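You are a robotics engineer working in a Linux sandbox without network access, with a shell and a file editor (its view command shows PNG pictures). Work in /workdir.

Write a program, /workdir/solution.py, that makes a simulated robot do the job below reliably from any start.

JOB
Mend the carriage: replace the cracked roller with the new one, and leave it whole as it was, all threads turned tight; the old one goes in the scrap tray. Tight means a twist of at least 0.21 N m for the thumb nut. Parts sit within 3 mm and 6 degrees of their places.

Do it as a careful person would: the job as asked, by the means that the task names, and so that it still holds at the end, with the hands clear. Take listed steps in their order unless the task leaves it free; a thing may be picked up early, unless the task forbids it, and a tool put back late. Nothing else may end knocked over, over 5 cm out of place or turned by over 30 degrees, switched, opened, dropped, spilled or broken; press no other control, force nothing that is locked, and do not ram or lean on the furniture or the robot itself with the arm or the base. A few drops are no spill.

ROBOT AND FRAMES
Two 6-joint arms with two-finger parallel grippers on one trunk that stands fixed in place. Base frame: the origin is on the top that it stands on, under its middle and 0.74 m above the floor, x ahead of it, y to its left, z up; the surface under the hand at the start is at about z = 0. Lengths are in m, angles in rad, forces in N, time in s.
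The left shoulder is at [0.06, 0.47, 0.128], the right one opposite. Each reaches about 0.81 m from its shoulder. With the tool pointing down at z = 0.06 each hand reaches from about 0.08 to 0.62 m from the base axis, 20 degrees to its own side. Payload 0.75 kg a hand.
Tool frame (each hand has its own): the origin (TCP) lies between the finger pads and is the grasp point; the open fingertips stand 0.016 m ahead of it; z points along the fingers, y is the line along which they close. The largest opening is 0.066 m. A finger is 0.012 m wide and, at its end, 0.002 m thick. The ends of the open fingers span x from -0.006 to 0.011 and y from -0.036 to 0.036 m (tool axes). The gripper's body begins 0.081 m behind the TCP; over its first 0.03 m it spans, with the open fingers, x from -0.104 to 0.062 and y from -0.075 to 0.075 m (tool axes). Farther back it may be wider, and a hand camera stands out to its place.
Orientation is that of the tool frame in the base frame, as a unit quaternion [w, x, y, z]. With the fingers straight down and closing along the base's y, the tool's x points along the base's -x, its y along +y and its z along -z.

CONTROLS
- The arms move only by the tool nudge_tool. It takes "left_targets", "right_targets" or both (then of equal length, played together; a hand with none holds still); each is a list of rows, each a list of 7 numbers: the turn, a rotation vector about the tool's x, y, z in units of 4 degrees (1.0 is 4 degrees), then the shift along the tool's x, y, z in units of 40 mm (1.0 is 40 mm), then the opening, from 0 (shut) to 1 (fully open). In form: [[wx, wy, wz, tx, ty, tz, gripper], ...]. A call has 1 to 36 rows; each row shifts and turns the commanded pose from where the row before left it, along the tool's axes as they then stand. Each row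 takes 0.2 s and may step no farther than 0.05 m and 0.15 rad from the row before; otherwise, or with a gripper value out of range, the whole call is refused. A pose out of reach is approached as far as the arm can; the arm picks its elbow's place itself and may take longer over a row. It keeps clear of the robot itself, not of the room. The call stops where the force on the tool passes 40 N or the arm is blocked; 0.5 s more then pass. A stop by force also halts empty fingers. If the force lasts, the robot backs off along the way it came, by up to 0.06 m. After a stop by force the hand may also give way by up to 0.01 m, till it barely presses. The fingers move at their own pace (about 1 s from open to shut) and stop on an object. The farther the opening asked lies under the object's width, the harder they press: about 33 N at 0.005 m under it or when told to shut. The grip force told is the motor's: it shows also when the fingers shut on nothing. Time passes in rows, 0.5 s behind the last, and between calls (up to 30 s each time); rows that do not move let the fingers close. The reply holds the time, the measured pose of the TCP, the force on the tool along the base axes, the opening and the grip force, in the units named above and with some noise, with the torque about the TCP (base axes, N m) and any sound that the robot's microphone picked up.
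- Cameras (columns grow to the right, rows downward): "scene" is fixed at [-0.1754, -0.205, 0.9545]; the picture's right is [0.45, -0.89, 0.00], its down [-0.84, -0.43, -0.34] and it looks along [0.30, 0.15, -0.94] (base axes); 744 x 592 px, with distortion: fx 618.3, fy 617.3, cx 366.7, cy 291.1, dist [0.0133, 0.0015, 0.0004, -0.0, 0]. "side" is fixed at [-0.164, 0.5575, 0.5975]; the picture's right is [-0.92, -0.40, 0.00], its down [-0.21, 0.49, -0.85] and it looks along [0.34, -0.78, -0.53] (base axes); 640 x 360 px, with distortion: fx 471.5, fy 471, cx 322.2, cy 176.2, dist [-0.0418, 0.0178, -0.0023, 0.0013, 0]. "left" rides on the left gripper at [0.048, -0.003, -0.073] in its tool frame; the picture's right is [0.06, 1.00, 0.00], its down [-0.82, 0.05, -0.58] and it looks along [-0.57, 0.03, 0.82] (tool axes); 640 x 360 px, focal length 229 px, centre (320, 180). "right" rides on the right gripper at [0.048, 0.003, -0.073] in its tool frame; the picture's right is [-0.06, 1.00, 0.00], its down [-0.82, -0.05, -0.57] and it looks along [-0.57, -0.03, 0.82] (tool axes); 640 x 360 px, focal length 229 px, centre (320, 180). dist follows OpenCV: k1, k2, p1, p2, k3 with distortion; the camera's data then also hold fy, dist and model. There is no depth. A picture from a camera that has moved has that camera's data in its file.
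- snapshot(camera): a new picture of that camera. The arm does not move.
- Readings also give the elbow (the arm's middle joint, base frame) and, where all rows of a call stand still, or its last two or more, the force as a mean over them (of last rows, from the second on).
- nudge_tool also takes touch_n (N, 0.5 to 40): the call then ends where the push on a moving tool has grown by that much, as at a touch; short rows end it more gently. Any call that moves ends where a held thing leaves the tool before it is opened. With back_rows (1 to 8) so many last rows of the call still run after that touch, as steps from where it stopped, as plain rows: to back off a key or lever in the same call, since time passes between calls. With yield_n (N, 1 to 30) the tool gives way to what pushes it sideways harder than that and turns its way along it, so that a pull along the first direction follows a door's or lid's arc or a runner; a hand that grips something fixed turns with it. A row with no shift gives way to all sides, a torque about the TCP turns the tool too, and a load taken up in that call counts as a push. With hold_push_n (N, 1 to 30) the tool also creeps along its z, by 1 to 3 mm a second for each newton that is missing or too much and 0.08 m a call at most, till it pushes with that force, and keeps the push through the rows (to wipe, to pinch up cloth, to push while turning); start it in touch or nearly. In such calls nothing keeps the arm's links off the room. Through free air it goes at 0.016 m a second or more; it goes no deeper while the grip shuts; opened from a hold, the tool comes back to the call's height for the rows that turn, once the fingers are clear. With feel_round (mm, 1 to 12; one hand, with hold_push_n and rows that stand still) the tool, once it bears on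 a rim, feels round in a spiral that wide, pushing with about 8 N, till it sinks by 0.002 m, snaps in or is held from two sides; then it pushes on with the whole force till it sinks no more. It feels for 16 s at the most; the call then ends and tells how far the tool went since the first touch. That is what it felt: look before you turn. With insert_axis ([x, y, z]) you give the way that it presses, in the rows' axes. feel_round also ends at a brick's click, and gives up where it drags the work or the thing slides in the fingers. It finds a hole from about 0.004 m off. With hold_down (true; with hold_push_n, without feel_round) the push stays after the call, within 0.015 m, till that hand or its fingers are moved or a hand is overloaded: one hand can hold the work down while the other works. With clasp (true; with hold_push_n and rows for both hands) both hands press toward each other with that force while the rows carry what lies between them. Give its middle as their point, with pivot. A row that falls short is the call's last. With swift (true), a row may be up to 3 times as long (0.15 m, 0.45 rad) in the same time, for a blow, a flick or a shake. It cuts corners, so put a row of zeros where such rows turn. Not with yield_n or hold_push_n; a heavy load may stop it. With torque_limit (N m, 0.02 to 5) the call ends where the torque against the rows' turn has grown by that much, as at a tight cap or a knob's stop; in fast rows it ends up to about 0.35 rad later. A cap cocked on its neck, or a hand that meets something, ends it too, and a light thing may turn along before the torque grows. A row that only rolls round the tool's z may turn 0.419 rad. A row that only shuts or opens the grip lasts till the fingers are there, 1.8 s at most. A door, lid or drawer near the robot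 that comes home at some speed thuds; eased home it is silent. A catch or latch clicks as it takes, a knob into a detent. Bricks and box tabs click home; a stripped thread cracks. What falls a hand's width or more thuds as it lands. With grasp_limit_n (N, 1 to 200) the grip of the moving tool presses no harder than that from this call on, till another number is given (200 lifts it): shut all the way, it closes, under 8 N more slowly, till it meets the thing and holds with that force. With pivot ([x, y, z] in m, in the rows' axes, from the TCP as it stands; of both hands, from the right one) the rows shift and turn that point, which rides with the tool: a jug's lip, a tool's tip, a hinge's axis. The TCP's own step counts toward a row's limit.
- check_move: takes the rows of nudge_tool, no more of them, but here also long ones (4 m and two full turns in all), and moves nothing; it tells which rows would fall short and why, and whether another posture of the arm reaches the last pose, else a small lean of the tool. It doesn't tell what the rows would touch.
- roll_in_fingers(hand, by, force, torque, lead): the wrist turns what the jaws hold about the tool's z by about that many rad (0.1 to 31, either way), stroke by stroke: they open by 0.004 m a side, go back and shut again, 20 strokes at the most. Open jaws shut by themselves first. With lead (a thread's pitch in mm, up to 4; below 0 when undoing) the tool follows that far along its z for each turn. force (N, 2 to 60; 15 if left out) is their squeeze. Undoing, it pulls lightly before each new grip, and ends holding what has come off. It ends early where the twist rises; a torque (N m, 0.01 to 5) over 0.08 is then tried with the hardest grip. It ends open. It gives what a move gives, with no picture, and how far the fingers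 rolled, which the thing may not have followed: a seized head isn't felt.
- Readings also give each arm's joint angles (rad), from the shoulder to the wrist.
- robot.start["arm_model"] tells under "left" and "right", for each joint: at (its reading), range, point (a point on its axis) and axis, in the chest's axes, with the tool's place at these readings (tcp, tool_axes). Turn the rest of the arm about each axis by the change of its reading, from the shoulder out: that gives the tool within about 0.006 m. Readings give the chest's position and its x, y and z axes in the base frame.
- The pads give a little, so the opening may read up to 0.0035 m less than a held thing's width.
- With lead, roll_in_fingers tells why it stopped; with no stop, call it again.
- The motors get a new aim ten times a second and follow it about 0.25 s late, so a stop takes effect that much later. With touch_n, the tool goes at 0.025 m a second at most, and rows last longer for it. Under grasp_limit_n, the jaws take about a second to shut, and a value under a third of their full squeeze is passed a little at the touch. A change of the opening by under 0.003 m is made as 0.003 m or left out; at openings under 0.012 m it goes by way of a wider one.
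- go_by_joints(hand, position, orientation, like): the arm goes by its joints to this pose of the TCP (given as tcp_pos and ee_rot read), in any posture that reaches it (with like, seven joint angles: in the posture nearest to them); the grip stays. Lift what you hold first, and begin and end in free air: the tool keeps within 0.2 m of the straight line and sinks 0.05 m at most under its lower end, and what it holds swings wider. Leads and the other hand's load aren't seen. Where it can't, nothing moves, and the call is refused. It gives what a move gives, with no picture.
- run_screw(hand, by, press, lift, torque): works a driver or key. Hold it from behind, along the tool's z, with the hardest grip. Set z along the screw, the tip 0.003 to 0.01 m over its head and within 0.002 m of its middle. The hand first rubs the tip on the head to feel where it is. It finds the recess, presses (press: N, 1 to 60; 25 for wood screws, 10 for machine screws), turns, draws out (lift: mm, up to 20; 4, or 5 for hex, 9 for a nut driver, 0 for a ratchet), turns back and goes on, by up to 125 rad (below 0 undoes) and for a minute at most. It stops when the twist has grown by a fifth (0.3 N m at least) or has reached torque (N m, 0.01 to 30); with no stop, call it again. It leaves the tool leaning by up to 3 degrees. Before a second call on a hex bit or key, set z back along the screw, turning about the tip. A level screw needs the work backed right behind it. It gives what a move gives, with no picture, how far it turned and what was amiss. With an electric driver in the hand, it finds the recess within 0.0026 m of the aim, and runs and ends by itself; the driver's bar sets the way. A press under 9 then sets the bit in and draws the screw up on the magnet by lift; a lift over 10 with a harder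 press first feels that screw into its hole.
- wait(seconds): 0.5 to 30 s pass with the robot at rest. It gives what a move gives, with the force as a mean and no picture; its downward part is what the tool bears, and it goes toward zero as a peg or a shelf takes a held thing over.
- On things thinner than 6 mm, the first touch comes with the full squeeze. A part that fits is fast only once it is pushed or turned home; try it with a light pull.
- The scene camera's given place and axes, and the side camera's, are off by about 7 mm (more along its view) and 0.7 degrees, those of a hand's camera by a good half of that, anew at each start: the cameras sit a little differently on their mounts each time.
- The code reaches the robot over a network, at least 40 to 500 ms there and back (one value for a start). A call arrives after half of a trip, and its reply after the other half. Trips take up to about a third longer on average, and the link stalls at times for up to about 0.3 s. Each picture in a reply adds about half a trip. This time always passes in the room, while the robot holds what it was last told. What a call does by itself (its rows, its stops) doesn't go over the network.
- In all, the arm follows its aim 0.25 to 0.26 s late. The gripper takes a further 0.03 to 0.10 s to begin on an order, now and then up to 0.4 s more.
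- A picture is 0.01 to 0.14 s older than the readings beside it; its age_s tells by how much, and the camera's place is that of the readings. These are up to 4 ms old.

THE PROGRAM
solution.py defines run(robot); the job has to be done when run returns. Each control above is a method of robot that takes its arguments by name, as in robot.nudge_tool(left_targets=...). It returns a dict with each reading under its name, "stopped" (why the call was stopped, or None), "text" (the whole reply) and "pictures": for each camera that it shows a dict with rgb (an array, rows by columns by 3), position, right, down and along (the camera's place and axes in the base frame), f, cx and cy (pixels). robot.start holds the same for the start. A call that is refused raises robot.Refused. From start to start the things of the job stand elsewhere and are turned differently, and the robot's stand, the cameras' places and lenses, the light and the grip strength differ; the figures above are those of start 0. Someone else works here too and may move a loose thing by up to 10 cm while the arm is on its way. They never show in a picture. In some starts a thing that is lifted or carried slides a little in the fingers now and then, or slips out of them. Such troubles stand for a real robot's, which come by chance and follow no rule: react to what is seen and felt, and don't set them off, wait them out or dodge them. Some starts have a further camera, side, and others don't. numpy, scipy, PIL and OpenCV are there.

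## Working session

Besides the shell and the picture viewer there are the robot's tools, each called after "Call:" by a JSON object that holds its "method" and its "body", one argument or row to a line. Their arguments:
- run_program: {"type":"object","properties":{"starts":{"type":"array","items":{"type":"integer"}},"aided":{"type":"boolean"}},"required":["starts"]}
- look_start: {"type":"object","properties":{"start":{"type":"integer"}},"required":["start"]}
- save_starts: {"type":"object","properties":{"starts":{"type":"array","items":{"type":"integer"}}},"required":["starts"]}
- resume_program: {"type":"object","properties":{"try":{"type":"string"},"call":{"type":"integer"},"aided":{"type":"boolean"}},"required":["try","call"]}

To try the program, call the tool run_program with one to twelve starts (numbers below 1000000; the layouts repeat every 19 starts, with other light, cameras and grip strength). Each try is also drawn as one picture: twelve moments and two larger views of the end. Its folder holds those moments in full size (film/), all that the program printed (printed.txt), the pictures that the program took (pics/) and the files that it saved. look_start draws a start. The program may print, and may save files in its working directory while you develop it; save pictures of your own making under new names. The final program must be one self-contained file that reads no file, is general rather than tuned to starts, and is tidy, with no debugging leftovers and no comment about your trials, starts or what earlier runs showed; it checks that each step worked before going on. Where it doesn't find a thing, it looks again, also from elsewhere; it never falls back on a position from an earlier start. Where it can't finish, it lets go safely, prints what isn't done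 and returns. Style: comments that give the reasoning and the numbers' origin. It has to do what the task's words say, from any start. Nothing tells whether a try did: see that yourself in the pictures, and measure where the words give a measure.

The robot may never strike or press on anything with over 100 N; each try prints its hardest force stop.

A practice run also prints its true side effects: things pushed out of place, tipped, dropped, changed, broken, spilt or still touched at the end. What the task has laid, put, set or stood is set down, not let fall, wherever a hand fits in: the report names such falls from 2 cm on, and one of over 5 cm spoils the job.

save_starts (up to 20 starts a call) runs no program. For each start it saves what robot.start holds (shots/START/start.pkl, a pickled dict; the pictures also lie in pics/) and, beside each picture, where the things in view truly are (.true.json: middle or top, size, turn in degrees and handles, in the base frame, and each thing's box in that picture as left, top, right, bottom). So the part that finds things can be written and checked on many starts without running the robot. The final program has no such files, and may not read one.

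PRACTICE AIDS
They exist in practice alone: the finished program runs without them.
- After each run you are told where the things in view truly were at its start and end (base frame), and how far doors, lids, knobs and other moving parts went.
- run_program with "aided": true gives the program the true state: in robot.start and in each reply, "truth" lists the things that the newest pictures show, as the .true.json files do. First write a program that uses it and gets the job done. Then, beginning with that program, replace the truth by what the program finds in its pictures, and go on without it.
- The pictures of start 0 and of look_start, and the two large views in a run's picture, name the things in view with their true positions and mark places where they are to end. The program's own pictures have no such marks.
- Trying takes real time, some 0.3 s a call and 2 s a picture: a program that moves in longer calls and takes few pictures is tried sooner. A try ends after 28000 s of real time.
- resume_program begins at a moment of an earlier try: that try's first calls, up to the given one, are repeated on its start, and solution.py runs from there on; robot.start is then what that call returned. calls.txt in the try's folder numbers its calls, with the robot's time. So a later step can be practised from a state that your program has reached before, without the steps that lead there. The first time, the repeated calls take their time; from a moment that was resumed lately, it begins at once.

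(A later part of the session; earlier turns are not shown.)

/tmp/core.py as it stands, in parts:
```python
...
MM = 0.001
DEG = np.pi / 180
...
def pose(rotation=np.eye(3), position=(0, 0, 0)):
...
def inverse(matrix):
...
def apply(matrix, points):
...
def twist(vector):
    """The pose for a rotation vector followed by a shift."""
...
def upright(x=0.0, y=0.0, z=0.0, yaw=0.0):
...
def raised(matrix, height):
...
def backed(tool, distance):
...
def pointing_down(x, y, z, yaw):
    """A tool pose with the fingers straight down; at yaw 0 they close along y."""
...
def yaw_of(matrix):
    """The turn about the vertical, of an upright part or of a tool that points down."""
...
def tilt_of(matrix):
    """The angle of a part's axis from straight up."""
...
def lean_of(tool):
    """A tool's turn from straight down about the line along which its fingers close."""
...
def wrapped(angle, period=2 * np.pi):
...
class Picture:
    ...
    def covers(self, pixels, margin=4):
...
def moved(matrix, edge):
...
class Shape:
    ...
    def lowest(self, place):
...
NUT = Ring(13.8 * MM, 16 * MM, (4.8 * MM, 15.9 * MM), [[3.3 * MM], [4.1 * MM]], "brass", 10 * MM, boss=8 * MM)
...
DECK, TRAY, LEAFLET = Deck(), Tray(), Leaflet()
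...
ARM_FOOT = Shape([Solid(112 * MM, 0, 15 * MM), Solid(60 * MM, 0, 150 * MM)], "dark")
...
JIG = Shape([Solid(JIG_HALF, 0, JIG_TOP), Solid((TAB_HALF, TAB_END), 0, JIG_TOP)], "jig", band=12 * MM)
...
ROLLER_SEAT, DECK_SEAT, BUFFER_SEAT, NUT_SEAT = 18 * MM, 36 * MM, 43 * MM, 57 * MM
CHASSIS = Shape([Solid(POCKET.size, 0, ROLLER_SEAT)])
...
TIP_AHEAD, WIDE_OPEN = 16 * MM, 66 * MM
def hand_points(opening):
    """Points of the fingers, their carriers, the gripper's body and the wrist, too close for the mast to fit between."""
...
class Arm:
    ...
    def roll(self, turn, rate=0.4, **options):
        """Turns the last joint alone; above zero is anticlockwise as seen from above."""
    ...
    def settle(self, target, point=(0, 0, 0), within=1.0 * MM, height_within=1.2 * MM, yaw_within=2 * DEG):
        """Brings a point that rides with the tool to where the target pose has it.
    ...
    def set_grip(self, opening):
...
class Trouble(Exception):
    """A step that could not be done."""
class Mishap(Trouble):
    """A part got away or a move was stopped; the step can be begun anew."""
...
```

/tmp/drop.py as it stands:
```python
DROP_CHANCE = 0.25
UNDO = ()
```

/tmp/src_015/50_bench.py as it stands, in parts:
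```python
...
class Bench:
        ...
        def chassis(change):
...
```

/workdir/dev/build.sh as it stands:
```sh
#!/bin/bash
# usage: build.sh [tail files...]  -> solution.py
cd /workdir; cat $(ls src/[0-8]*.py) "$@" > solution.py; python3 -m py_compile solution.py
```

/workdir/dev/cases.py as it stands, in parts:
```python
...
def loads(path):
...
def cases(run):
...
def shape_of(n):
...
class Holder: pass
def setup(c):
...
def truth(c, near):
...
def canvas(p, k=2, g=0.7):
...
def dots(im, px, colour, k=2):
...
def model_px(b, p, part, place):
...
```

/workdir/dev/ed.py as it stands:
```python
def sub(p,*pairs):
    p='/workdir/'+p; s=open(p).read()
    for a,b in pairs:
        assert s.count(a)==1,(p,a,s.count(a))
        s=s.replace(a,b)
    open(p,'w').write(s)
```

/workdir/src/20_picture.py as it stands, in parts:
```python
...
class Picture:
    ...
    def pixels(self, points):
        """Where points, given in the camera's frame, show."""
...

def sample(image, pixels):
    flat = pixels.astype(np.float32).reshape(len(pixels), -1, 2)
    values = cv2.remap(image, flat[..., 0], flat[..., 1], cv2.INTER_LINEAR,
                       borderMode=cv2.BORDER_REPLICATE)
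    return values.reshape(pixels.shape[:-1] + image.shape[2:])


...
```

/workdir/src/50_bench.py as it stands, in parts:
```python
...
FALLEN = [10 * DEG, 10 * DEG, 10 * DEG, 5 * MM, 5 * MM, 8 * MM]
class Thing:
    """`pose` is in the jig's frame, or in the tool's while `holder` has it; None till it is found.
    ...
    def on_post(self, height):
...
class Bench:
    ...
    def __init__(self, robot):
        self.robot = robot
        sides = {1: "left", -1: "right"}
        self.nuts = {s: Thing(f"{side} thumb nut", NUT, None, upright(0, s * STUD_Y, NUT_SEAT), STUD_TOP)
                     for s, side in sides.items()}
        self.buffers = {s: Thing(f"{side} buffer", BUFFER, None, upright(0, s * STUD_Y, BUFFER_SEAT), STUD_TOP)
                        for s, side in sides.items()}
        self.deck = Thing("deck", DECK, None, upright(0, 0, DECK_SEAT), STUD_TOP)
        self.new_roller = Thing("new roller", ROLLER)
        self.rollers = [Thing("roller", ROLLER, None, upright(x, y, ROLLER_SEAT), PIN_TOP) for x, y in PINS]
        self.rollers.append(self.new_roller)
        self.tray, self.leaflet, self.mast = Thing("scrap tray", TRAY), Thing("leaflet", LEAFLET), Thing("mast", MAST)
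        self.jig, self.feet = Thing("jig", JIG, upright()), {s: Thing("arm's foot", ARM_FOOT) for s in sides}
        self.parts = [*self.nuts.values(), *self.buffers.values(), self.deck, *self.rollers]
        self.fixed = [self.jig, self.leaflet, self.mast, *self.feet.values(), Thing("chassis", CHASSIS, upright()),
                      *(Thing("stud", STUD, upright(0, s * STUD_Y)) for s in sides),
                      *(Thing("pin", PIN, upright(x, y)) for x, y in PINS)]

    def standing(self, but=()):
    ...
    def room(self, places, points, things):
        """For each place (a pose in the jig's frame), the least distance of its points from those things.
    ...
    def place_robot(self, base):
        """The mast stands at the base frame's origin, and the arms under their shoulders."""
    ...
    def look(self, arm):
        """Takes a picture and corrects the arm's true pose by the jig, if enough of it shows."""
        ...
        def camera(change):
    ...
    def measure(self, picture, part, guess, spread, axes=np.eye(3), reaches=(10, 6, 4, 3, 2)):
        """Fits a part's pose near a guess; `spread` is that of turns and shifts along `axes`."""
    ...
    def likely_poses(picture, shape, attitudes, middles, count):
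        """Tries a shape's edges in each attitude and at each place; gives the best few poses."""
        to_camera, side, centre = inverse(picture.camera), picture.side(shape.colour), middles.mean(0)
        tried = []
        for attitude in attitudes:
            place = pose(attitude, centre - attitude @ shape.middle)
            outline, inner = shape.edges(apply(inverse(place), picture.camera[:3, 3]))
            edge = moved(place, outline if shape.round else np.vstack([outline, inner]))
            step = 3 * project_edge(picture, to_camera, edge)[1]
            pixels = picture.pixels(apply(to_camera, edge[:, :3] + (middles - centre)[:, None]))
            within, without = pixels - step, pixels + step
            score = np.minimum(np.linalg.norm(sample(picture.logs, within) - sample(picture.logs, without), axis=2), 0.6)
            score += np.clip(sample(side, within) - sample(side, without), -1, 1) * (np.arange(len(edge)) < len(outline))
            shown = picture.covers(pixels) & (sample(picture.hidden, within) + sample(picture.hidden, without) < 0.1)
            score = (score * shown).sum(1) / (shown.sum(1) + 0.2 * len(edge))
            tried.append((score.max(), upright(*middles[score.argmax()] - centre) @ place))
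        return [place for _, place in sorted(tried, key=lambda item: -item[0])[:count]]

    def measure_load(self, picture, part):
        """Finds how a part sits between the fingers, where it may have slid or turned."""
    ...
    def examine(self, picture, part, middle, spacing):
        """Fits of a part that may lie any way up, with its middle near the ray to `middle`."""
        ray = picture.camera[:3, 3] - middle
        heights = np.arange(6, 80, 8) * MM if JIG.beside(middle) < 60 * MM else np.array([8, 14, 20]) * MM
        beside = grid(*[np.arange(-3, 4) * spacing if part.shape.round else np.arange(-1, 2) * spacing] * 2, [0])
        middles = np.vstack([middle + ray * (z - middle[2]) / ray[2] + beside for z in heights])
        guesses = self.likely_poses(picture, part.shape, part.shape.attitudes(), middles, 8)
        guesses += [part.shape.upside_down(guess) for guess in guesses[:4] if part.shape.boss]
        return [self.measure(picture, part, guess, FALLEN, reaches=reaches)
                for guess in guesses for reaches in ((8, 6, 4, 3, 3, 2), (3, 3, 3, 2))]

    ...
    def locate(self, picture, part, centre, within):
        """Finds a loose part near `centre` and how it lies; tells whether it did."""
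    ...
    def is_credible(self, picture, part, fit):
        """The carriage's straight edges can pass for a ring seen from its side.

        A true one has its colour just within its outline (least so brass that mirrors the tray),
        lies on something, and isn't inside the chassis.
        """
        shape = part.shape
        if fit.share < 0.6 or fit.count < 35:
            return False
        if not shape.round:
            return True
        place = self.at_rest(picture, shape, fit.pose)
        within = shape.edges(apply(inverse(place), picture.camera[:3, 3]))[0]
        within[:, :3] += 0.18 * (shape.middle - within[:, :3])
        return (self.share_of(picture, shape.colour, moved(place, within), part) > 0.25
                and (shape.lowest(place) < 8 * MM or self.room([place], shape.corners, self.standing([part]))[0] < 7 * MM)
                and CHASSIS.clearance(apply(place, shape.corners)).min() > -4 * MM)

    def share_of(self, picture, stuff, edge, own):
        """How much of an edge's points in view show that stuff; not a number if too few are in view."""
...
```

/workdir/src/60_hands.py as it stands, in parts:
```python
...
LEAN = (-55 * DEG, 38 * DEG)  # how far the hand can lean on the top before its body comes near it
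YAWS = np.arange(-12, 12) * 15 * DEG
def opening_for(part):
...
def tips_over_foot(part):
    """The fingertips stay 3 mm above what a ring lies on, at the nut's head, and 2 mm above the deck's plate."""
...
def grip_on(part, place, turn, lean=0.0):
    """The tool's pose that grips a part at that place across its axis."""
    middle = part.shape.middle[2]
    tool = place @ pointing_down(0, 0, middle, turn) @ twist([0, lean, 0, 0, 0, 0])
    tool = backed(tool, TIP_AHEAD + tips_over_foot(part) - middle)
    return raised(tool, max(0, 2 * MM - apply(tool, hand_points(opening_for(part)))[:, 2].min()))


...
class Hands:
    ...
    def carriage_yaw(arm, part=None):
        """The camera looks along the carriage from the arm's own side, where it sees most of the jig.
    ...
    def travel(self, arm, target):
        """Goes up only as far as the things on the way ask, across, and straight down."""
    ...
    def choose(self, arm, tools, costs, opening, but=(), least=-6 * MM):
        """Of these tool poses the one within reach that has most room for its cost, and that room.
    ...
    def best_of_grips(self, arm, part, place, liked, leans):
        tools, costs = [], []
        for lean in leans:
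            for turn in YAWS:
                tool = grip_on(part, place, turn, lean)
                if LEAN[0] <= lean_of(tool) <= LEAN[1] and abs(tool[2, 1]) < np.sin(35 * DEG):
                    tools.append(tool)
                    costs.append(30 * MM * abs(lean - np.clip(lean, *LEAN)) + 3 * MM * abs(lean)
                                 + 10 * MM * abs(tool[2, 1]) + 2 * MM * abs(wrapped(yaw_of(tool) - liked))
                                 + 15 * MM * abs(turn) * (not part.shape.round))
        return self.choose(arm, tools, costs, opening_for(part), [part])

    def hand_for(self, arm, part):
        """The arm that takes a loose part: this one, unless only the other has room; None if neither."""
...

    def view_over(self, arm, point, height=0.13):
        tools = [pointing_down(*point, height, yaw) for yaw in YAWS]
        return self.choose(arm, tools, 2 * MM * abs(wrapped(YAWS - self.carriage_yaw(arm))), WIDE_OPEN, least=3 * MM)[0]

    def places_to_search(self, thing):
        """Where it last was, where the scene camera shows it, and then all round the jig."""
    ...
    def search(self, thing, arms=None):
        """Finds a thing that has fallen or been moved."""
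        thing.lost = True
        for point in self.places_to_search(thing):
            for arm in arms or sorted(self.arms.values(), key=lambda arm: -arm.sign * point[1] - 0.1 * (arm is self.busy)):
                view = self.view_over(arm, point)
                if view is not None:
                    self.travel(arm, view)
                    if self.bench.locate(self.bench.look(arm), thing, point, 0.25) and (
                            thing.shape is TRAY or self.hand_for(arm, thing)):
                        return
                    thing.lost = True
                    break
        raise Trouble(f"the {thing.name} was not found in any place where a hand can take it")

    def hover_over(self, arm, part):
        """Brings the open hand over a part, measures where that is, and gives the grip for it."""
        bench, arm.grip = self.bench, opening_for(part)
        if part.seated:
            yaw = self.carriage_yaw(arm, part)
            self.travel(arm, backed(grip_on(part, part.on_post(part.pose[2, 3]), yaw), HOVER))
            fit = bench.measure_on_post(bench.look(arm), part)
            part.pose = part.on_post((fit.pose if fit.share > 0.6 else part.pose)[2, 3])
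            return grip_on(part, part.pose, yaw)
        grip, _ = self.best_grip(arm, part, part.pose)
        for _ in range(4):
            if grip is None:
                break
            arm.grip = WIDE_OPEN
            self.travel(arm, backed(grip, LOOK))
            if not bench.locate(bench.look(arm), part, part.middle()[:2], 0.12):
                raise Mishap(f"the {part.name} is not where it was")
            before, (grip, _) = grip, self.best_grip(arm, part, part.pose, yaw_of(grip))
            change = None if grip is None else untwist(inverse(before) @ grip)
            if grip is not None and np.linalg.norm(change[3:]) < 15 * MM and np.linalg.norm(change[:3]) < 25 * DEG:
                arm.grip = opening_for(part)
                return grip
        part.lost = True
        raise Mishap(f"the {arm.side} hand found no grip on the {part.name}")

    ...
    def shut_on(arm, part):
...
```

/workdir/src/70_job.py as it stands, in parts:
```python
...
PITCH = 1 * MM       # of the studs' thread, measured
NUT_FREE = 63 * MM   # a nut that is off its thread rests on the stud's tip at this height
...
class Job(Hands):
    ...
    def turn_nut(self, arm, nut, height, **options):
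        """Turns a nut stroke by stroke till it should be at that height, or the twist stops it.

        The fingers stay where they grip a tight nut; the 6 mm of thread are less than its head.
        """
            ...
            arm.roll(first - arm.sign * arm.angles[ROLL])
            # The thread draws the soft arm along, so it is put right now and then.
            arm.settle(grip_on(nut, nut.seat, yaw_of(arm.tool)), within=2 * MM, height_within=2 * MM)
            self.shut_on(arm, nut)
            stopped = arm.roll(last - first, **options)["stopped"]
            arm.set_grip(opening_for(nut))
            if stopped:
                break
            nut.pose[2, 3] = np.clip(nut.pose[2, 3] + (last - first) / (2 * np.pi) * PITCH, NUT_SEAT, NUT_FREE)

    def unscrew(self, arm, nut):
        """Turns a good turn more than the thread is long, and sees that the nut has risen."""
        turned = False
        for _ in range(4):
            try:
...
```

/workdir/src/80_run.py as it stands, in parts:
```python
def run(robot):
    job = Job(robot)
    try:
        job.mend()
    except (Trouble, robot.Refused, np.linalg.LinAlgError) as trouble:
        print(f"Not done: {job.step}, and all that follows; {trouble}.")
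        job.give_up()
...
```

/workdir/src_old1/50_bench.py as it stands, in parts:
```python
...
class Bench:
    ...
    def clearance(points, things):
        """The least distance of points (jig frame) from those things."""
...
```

```bash
cd /workdir && python3 - <<'EOF'
import sys; sys.path.insert(0,'dev')
from ed import sub
sub('src/20_picture.py',
('''def sample(image, pixels):
''','''def sample(image, pixels):
    if not pixels.size:
        return np.zeros(pixels.shape[:-1] + image.shape[2:], np.float32)
'''))
sub('src/50_bench.py',
('''(shown.sum(1) + 0.2 * len(edge))''','''(shown.sum(1) + 0.2 * len(edge) + 1)'''),
('''        middles = np.vstack([middle + ray * (z - middle[2]) / ray[2] + beside for z in heights])
''','''        middles = np.vstack([middle + ray * share + beside for share in np.clip((heights - middle[2]) / ray[2], -1, 0.6)])
'''),
('''        self.jig, self.feet = Thing("jig", JIG, upright()), {s: Thing("arm's foot", ARM_FOOT) for s in sides}
''','''        self.jig, self.chassis = Thing("jig", JIG, upright()), Thing("chassis", CHASSIS, upright())
        self.feet = {s: Thing("arm's foot", ARM_FOOT) for s in sides}
'''),
('''[self.jig, self.leaflet, self.mast, *self.feet.values(), Thing("chassis", CHASSIS, upright()),''',
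 '''[self.jig, self.chassis, self.leaflet, self.mast, *self.feet.values(),'''),
('''        lies on something, and isn't inside the chassis.
''','''        lies on something, and is neither inside the chassis nor inside another ring.
'''),
('''        return (self.share_of(picture, shape.colour, moved(place, within), part) > 0.25
                and (shape.lowest(place) < 8 * MM or self.room([place], shape.corners, self.standing([part]))[0] < 7 * MM)
                and CHASSIS.clearance(apply(place, shape.corners)).min() > -4 * MM)
''','''        others = self.standing(but=[part])
        solid = [self.chassis] + [other for other in others if isinstance(other.shape, Ring)]
        return (self.share_of(picture, shape.colour, moved(place, within), part) > 0.25
                and (shape.lowest(place) < 8 * MM or self.room([place], shape.corners, others)[0] < 7 * MM)
                and self.room([place], np.vstack([shape.corners, shape.middle]), solid)[0] > -4 * MM)
'''))
sub('src/60_hands.py',
('''    tool = backed(tool, TIP_AHEAD + tips_over_foot(part) - middle)
    return raised(tool, max(0, 2 * MM - apply(tool, hand_points(opening_for(part)))[:, 2].min()))
''','''    return backed(tool, TIP_AHEAD + tips_over_foot(part) - middle)
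'''),
('''        tools, costs = [], []
        for lean in leans:
            for turn in YAWS:
                tool = grip_on(part, place, turn, lean)
                if LEAN[0] <= lean_of(tool) <= LEAN[1] and abs(tool[2, 1]) < np.sin(35 * DEG):
                    tools.append(tool)
                    costs.append(30 * MM * abs(lean - np.clip(lean, *LEAN)) + 3 * MM * abs(lean)
''','''        """A grip may be raised to clear the top, but only so little that it doesn't squeeze the part out."""
        tools, costs, points = [], [], hand_points(opening_for(part))
        for lean in leans:
            for turn in YAWS:
                tool = grip_on(part, place, turn, lean)
                rise = max(0, 2 * MM - apply(tool, points)[:, 2].min())
                if LEAN[0] <= lean_of(tool) <= LEAN[1] and abs(tool[2, 1]) < np.sin(35 * DEG) and rise < 5 * MM:
                    tools.append(raised(tool, rise))
                    costs.append(30 * MM * abs(lean - np.clip(lean, *LEAN)) + 3 * MM * abs(lean) + rise
'''),
('''    def view_over(self, arm, point, height=0.13):
        tools = [pointing_down(*point, height, yaw) for yaw in YAWS]
        return self.choose(arm, tools, 2 * MM * abs(wrapped(YAWS - self.carriage_yaw(arm))), WIDE_OPEN, least=3 * MM)[0]
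''','''    def look_for(self, thing, point, within, arms, turn=0.0):
        """Looks down on a point with the first of these arms that gets there; tells whether the thing is near."""
        views = [pointing_down(*point, 0.13, yaw) for yaw in YAWS]
        for arm in arms:
            costs = 2 * MM * abs(wrapped(YAWS - self.carriage_yaw(arm) - arm.sign * turn))
            view, _ = self.choose(arm, views, costs, WIDE_OPEN, least=3 * MM)
            if view is not None:
                self.travel(arm, view)
                return self.bench.locate(self.bench.look(arm), thing, point, within)
        return False
'''),
('''        thing.lost = True
        for point in self.places_to_search(thing):
            for arm in arms or sorted(self.arms.values(), key=lambda arm: -arm.sign * point[1] - 0.1 * (arm is self.busy)):
                view = self.view_over(arm, point)
                if view is not None:
                    self.travel(arm, view)
                    if self.bench.locate(self.bench.look(arm), thing, point, 0.25) and (
                            thing.shape is TRAY or self.hand_for(arm, thing)):
                        return
                    thing.lost = True
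                    break
        raise Trouble(f"the {thing.name} was not found in any place where a hand can take it")
''','''        def is_confirmed():
            """Amid the carriage's many edges a ring is believed only if a view from another side agrees."""
            middle = thing.middle()
            if not thing.shape.round or thing.shape.lowest(thing.pose) < 8 * MM:
                return True
            return (self.look_for(thing, middle[:2], 0.03, hands, np.pi / 2)
                    and np.linalg.norm(thing.middle() - middle) < 12 * MM)

        thing.lost = True
        for point in self.places_to_search(thing):
            hands = arms or sorted(self.arms.values(), key=lambda arm: -arm.sign * point[1] - 0.1 * (arm is self.busy))
            if self.look_for(thing, point, 0.25, hands) and is_confirmed() and (
                    thing.shape is TRAY or self.hand_for(self.busy, thing)):
                return
            thing.lost = True
        raise Trouble(f"the {thing.name} was not found in any place where a hand can take it")
'''),
('''            part.pose = part.on_post((fit.pose if fit.share > 0.6 else part.pose)[2, 3])
''','''            if fit.share < 0.4:  # a part that is there has twice that
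                part.lost, part.seated = True, False
                raise Mishap(f"the {part.name} does not sit where it did")
            part.pose = part.on_post((fit.pose if fit.share > 0.6 else part.pose)[2, 3])
'''))
sub('src/70_job.py',
('''            # The thread draws the soft arm along, so it is put right now and then.
            arm.settle(grip_on(nut, nut.seat, yaw_of(arm.tool)), within=2 * MM, height_within=2 * MM)
            self.shut_on(arm, nut)
            stopped = arm.roll(last - first, **options)["stopped"]
            arm.set_grip(opening_for(nut))
            if stopped:
                break
            nut.pose[2, 3] = np.clip(nut.pose[2, 3] + (last - first) / (2 * np.pi) * PITCH, NUT_SEAT, NUT_FREE)
''','''            # The thread draws the soft arm along, so it is put right now and then.
            arm.settle(grip_on(nut, nut.seat, yaw_of(arm.tool)), within=2 * MM, height_within=2 * MM)
            self.shut_on(arm, nut)
            gripped = arm.tool[:3, 3]
            stopped = arm.roll(last - first, **options)["stopped"]
            if not stopped:
                nut.pose[2, 3] = np.clip(nut.pose[2, 3] + (last - first) / (2 * np.pi) * PITCH, NUT_SEAT, NUT_FREE)
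            if nut.pose[2, 3] == NUT_FREE:  # off its thread it drifts with the hand, and would tip off the stud
                arm.settle(pose(arm.tool[:3, :3], gripped), within=1.5 * MM, height_within=2 * MM)
            arm.set_grip(opening_for(nut))
            if stopped:
                break
'''))
sub('src/80_run.py',
('''    except (Trouble, robot.Refused, np.linalg.LinAlgError) as trouble:
''','''    except Exception as trouble:  # whatever it is, no part may stay in a hand
'''))
EOF
grep -n "view_over\|grip_on" src/*.py dev/devtools.py dev/fake.py | cut -c1-150; sed -n 1,60p dev/fake.py
```

```text
src/60_hands.py:19:def grip_on(part, place, turn, lean=0.0):
src/60_hands.py:147:                tool = grip_on(part, place, turn, lean)
src/60_hands.py:211:            self.travel(arm, backed(grip_on(part, part.on_post(part.pose[2, 3]), yaw), HOVER))
src/60_hands.py:217:            return grip_on(part, part.pose, yaw)
src/70_job.py:177:        self.reach_to(arm, grip_on(nut, nut.seat, self.carriage_yaw(arm)))
src/70_job.py:183:            arm.settle(grip_on(nut, nut.seat, yaw_of(arm.tool)), within=2 * MM, height_within=2 * MM)
src/70_job.py:217:        self.reach_to(arm, grip_on(nut, nut.seat, self.carriage_yaw(arm)))
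src/70_job.py:270:                if hand.angles_for(raised(grip_on(new, new.seat, self.carriage_yaw(hand)), 0.15)) is not None]
dev/devtools.py:150:    JOB.hover_over(arm, nut); JOB.reach_to(arm, grip_on(nut, nut.seat, JOB.carriage_yaw(arm))); JOB.shut_on(arm, nut)
import sys, os, pickle, io, contextlib, time, traceback
sys.path.insert(0,'/workdir')
import solution as S
from solution import *
S.LOG=False
os.makedirs('/tmp/fake',exist_ok=True); os.chdir('/tmp/fake')
class Fake:
    class Refused(Exception): pass
    def __init__(self, n):
        self.start=pickle.load(open(f'/workdir/shots/{n}/start.pkl','rb')); self.t=0
        self.k={s:Arm(self,s) for s in ('left','right')}
        self.q={s:a.angles.copy() for s,a in self.k.items()}; self.cmd={s:self.k[s].forward(self.q[s]) for s in self.k}
        self.a={s:self.q[s].copy() for s in self.k}; self.open={s:0.066 for s in self.k}; self.width=0; self.least={}
    def reply(self):
        r={'t':self.t,'stopped':None,'text':''}
        for s in self.k:
            T=self.k[s].forward(self.a[s]); x,y,z,w=Rotation.from_matrix(T[:3,:3]).as_quat()
            r.update({s+'_tcp_pos':T[:3,3].copy(),s+'_ee_rot':[w,x,y,z],s+'_joint angles':np.insert(self.a[s],2,0),s+'_opening':self.open[s],s+'_contact_force':[0,0,0],s+'_torque':[0,0,0.4],s+'_grasp_force':0})
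        return r
    def nudge_tool(self,**kw):
        for s in self.k:
            rows=kw.get(s+'_targets')
            if rows is None: continue
            assert 1<=len(rows)<=36,len(rows)
            for row in rows:
                w=np.array(row[:3])*4*DEG; v=np.array(row[3:6])*0.04
                assert np.linalg.norm(v)<=0.05 and np.linalg.norm(w)<=(0.419 if not np.any(row[:2]) else 0.15) and 0<=row[6]<=1,row
                self.cmd[s]=self.cmd[s]@twist(np.r_[w,v]); self.open[s]=max(row[6]*0.066,self.width if row[6]==0 else 0)
                self.q[s]=self.k[s].backward(self.cmd[s],self.q[s]); self.t+=0.2; self.a[s]=np.clip(self.a[s],self.q[s]-FRICTION,self.q[s]+FRICTION)
                L=self.k[s].limits; assert (self.q[s]>L[:,0]).all() and (self.q[s]<L[:,1]).all(),self.q[s]
                if any(row[3:6]) or any(row[:3]): monitor(self,s)
        self.t+=0.7; r=self.reply()
        if 'torque_limit' in kw and min(n.pose[2,3] for n in S.JOB.bench.nuts.values() if n.pose[1,3]*(1 if 'left_targets' in kw else -1)>0)<0.0571: r['stopped']='twist'
        return r
    def roll_in_fingers(self,**kw): r=self.reply(); r['stopped']='twist'; return r
    def wait(self,**kw): return self.reply()
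    def snapshot(self,camera):
        p=dict(self.start['pictures'][camera])
        if camera in self.k:
            C=self.k[camera].forward(self.a[camera])@self.k[camera].stated_mount; p.update(right=C[:3,0],down=C[:3,1],along=C[:3,2],position=C[:3,3])
        return {'pictures':{camera:p}}
class F: share=0.9; count=100; state=np.zeros(6); spread=np.eye(6)*1e-8
def measure(self,picture,part,guess,*a,**k): f=F(); f.pose=guess; return f
def locate(self,picture,part,*a): part.lost=False; return True
Bench.place_camera=lambda *a:True; Bench.measure=measure; Bench.locate=locate; Arm.calibrate_mount=lambda *a:True; Bench.measure_load=lambda *a:None; Bench.is_bare=lambda *a:True; Bench.lies_on=lambda *a:True; Bench.measure_on_post=lambda self,p,part: measure(self,p,part,part.pose)
Job.find_cracked_roller=lambda self,*a:self.bench.rollers[0]
exec(open('/workdir/dev/fake_extra.py').read())
shut=Job.shut_on
def shut_on(self,arm,part,*a,**k): fake.width=2*part.shape.radius-0.001; return shut(arm,part,*a,**k)
Job.shut_on=shut_on
for n in map(int,sys.argv[1:]):
    RNG=np.random.default_rng([n,SEED]); fake=Fake(n); out=io.StringIO(); t0=time.time()
    with contextlib.redirect_stdout(out): S.run(fake)
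    L=out.getvalue().splitlines(); open(f'/tmp/fake/{n}_{SEED}.txt','w').write(out.getvalue())
    print(n,SEED,L[-1][:170].split(' sim')[0],' '.join(f'{k}{v*1000:.0f}@{c}' for k,(v,c) in fake.least.items() if v<0.005),[l[:70] for l in L if 'trying again' in l][:3],flush=True)
```

```bash
cd /workdir && python3 - <<'EOF'
import sys; sys.path.insert(0,'dev')
from ed import sub
sub('src/70_job.py',
('''            gripped = arm.tool[:3, 3]
''','''            turned = nut.seat @ upright(yaw=last - first) @ inverse(nut.seat) @ arm.tool
'''),
('''arm.settle(pose(arm.tool[:3, :3], gripped), within=1.5 * MM, height_within=2 * MM)''','''arm.settle(turned, within=1.5 * MM, height_within=2 * MM)'''))
EOF
cat dev/fake_extra.py; cat > dev/fuzzv.py <<'EOF'
"""Runs locate and measure_load with odd arguments on stored pictures, to find crashes."""
import sys; sys.path.insert(0,'/workdir/dev')
from cases import *
import time, traceback, warnings
warnings.simplefilter('error')
rng=np.random.default_rng(int(sys.argv[1])); n=0; t0=time.time()
for run in sys.argv[2:]:
    R=loads(f'/workdir/runs/{run}/replies.pkl'); C=loads(f'/workdir/runs/{run}/cases.pkl')
    for c in C:
        lean=abs(c['tool'][2,2])<0.9
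        if not lean and rng.random()>0.1: continue
        c['data']=list(R[c['n']][2]['pictures'].values())[0]
        for k in range(3 if lean else 1):
            b,part,p=setup(c); b.place_robot(b.mast.pose)
            name=rng.choice(['buffer','nut','roller','cracked roller','deck','nut'])
            ph=Thing(name,shape_of(name),upright(*c['tool'][:2,3]+rng.normal(0,.05,2),rng.uniform(0,.07))@twist(np.r_[rng.normal(0,1,3),0,0,0])); ph.lost=rng.random()<.5
            if name!='deck' and rng.random()<.5: b.parts=[q for q in b.parts if q.shape is not ph.shape]
            try:
                n+=1; b.locate(p,ph,c['tool'][:2,3]+rng.normal(0,.03,2),rng.choice([.03,.12,.25]))
                ph.holder=Holder(); ph.holder.tool=c['tool']; ph.pose=twist(np.r_[rng.normal(0,1,3),rng.normal(0,.01,3)]); b.measure_load(p,ph)
            except Exception: print(run,c['n'],name); traceback.print_exc(limit=-3)
print(n,'cases',time.time()-t0)
EOF
(OMP_NUM_THREADS=1 timeout 550 python3 dev/fuzzv.py 1 019_start147 019_start146 019_start143 019_start151 2>&1 | tail -30 & OMP_NUM_THREADS=1 timeout 550 python3 dev/fuzzv.py 2 019_start149 019_start152 019_start150 019_start140 2>&1 | tail -30; wait) | cut -c1-200
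```

```text
FUZZ=float(os.environ.get('FUZZ',0)); SEED=int(os.environ.get('SEED',0))
def settle_pose(part,T):
    t=np.degrees(tilt_of(T)); mid=apply(T,part.shape.middle); ax=T[:3,2]
    goal=ax*((0,0,1) if t<45 or t>135 else (1,1,0)); R=Rotation.align_vectors([goal],[ax])[0].as_matrix()
    T=pose(R,mid-R@mid)@T
    if not part.shape.boss and T[2,2]<-0.5: T=part.shape.upside_down(T)
    return raised(T,-part.shape.lowest(T))
def locate(self,picture,part,*a):
    part.lost=False
    if part.shape is not TRAY and JIG.beside(part.middle())>0: part.pose=settle_pose(part,part.pose)
    return True
Bench.locate=locate
_carry=Job.carry
def carry(self,arm,part,*a):
    b=self.bench
    if not part.seated and not part.holder and RNG.random()<FUZZ:
        for _ in range(200):
            d=RNG.normal(size=2); d*=RNG.uniform(0.03,0.1)/np.linalg.norm(d); kind=RNG.choice([0,0,0,1,2]) if part.shape.round else 0
            T=upright(*part.pose[:2,3]+d,0,RNG.uniform(-3,3) if part.shape.round else yaw_of(part.pose)+RNG.uniform(-.5,.5))@twist([kind*np.pi/2,0,0,0,0,0]); T=settle_pose(part,T)
            base=apply(inverse(b.mast.pose),T[:3,3])
            if base[0]>0.01 and abs(base[1])<0.4 and b.room([T],part.shape.corners,b.standing([part]))[0]>0.008:
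                part.pose=T; S.say('FUZZ',part.name,S.show(T),np.degrees(tilt_of(T))); break
    return _carry(self,arm,part,*a)
Job.carry=carry
def monitor(fake,s):
    J=S.JOB; b=J.bench
    if b.mast.lost: return
    arm=[a for a in J.arms.values() if a.side==s][0]; T=arm.true_pose(fake.a[s]); P=hand_points(fake.open[s])
    if arm.load: P=np.vstack([P,apply(arm.load.pose,arm.load.shape.corners)])
    P=apply(T,P); K=arm.links(fake.a[s]); fore=np.linspace(*(apply(K[j],arm.points[j]) for j in (ELBOW,WRIST)),12)
    g={'fore':np.hypot(*fore.T[:2]).min()-0.037}
    for t in b.tall()+[b.tray]+list(b.feet.values()): g[t.name[:4]]=t.shape.clearance(apply(inverse(t.pose),P)).min()
    g['lfore']=LEAFLET.clearance(apply(inverse(b.leaflet.pose)@inverse(upright(*arm.state[6:10])),fore)).min()-0.03 if not b.leaflet.lost else 1
    if getattr(S.SPY,'travelling',0): g['parts']=min([t.shape.clearance(apply(inverse(t.pose),P)).min() for t in b.parts if not t.holder and not t.lost])
    for k,v in g.items():
        if v<fake.least.get(k,(1,))[0]: fake.least[k]=(v,S.SPY.n)
50 cases 55.314541816711426
66 cases 65.89085650444031
```

```bash
cd /workdir && python3 - <<'EOF'
import sys; sys.path.insert(0,'/workdir/dev')
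from cases import *
for run,ns in (('019_start147',(85,88,91)),('019_start149',(368,385,402,419))):
  for c in cases(run):
    if c['n'] in ns:
        b,part,p=setup(c); b.place_robot(b.mast.pose); ok=b.locate(p,part,*c['args']); print(run,c['n'],ok,part.middle()*1000,np.degrees(tilt_of(part.pose)))
EOF
printf 'DROP_CHANCE = 0.0\nUNDO = ()\n' > /tmp/drop.py; dev/build.sh dev/devtools.py /tmp/drop.py; (OMP_NUM_THREADS=1 FUZZ=0.8 SEED=11 timeout 500 python3 dev/fake.py 0 1 2 3 4 5 6 7 8 2>&1 | tail -12 &  OMP_NUM_THREADS=1 FUZZ=0.8 SEED=12 timeout 500 python3 dev/fake.py 9 10 11 13 14 15 16 17 18 2>&1 | tail -12; wait) | cut -c1-250
```

```text
019_start147 85 True [  38.4 -121.8    8. ] 0.045284700184486375
019_start147 88 True [  38.7 -120.8    8. ] 179.8280246542644
019_start147 91 True [  40.6 -122.6    8.1] 179.41159615694863
019_start149 368 True [35.9 18.  44. ] 78.45230025791201
019_start149 385 True [-36.6  17.4  50.5] 69.74233289637236
019_start149 402 True [-36.8  17.6  50.2] 68.91219312563445
019_start149 419 True [-37.6  19.7  52.9] 69.55393446978181
9 12 DONE call 429  []
10 12 DONE call 407  []
11 12 DONE call 411  []
13 12 DONE call 429  []
14 12 DONE call 411  []
15 12 DONE call 416  []
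16 12 DONE call 461  []
17 12 DONE call 486  []
18 12 DONE call 430  []
0 11 DONE call 443  []
1 11 DONE call 411  []
2 11 DONE call 407  []
3 11 DONE call 453  []
4 11 DONE call 429  []
5 11 DONE call 490  []
6 11 DONE call 427  []
7 11 DONE call 473  []
8 11 DONE call 411  []
```

```bash
cd /workdir && python3 - <<'EOF'
import sys; sys.path.insert(0,'/workdir/dev')
from cases import *
ims=[]
for c in cases('019_start149'):
    if c['n'] in (368,385):
        b,part,p=setup(c); b.place_robot(b.mast.pose); ok=b.locate(p,part,*c['args'])
        im=canvas(p,2); dots(im,model_px(b,p,part,part.pose),(0,255,255)); u=p.pixels(apply(inverse(p.camera),part.middle()))*2
        x,y=int(np.clip(u[0]-300,0,680)),int(np.clip(u[1]-200,0,320)); ims.append(im[y:y+400,x:x+600])
        f=b.measure(p,part,part.pose,FALLEN,reaches=(3,2)); print(f.share,f.count,np.linalg.norm(p.camera[:3,3]-part.middle()))
cv2.imwrite('view/a.png',np.hstack(ims))
EOF
```

```text
0.6176470588235294 42 0.23663600216013253
0.6666666666666666 52 0.2119264422606647
```

View /workdir/view/a.png

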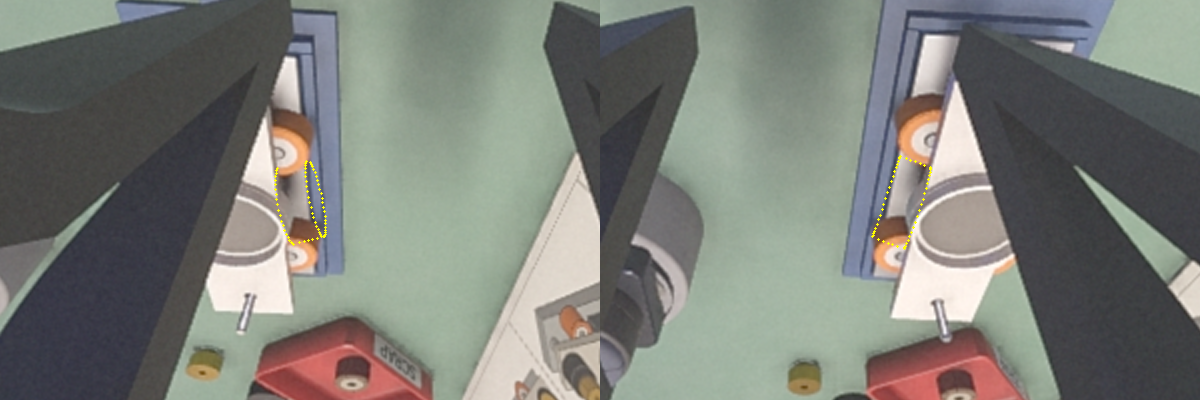

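```bash
cd /workdir && python3 - <<'EOF'
import sys; sys.path.insert(0,'dev')
from ed import sub
sub('src/50_bench.py',
('''moved(place, within), part) > 0.25
''','''moved(place, within), part) > (0.25 if shape is NUT else 0.45)
'''))
EOF
python3 - <<'EOF'
import sys; sys.path.insert(0,'/workdir/dev')
from cases import *
import glob
# every loose-part case of the last run: compare with the truth
for d in sorted(glob.glob('/workdir/runs/019_*')):
  run=d.split('/')[-1]
  for c in cases(run):
    if c['held'] or len(c['args'])!=2 or 'tray' in c['name'] or 'deck' in c['name']: continue
    b,part,p=setup(c); b.place_robot(b.mast.pose); ok=b.locate(p,part,*c['args'])
    if ok:
        p0,t=truth(c,part.pose); e=np.linalg.norm(part.middle()-p0-part.shape.middle)*1000
        if e>5: print(run,c['n'],c['name'],'ERR',round(e),part.middle()*1000,round(np.degrees(tilt_of(part.pose))),t.get('tilt'),flush=True)
    else:
        p0,t=truth(c,upright(*c['args'][0])); mid=p0+part.shape.middle; px=p.pixels(apply(inverse(p.camera),mid[None]))
        known=any(np.linalg.norm(o.middle()-mid)<0.01 for o in b.parts if o is not part)
        if not known and p.covers(px,10)[0] and sample(p.hidden,px)[0]<0.5 and np.linalg.norm(mid[:2]-c['args'][0])<c['args'][1]: print(run,c['n'],c['name'],'MISS',mid*1000,t.get('tilt'),f'd {np.linalg.norm(p.camera[:3,3]-mid)*1000:.0f}',flush=True)
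EOF
```

```text
(no output)
```

```bash
cd /workdir && cat > dev/evalrun.py <<'EOF'
"""Re-runs locate on the loose-part cases of runs; prints errors and misses."""
import sys; sys.path.insert(0,'/workdir/dev')
from cases import *
import glob, collections
N=collections.Counter()
for d in sorted(glob.glob(f'/workdir/runs/{sys.argv[1]}')):
  run=d.split('/')[-1]
  for c in cases(run):
    if c['held'] or len(c['args'])!=2 or 'tray' in c['name'] or 'deck' in c['name']: continue
    b,part,p=setup(c); b.place_robot(b.mast.pose); ok=b.locate(p,part,*c['args']); N[ok]+=1
    if ok:
        p0,t=truth(c,part.pose); e=np.linalg.norm(part.middle()-p0-part.shape.middle)*1000
        if not e<5: print(run,c['n'],c['name'],'ERR',e.round(),part.middle()*1000,round(np.degrees(tilt_of(part.pose))),t.get('tilt'),flush=True)
    else:
        p0,t=truth(c,upright(*c['args'][0])); mid=p0+part.shape.middle; px=p.pixels(apply(inverse(p.camera),mid[None]))
        known=any(np.linalg.norm(o.middle()-mid)<0.01 for o in b.parts if o is not part)
        if not known and p.covers(px,10)[0] and sample(p.hidden,px)[0]<0.5 and np.linalg.norm(mid[:2]-c['args'][0])<c['args'][1]: print(run,c['n'],c['name'],'MISS',mid*1000,t.get('tilt'),f'd {np.linalg.norm(p.camera[:3,3]-mid)*1000:.0f}',flush=True)
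print(N)
EOF
OMP_NUM_THREADS=1 python3 dev/evalrun.py '019_start14[0-6]' > /tmp/e1.txt 2>&1 & OMP_NUM_THREADS=1 python3 dev/evalrun.py '019_start1[45][7-9012]' > /tmp/e2.txt 2>&1; wait; cat /tmp/e1.txt /tmp/e2.txt; grep -n "shape is NUT else 0.45" src/50_bench.py
```

```text
Counter({True: 90, False: 18})
Counter({True: 132, False: 26})
329:        return (self.share_of(picture, shape.colour, moved(place, within), part) > (0.25 if shape is NUT else 0.45)
```

```bash
cd /workdir && printf 'DROP_CHANCE = 0.25\nUNDO = ()\n' > /tmp/drop.py && dev/build.sh dev/devtools.py /tmp/drop.py
```

```text
(no output)
```

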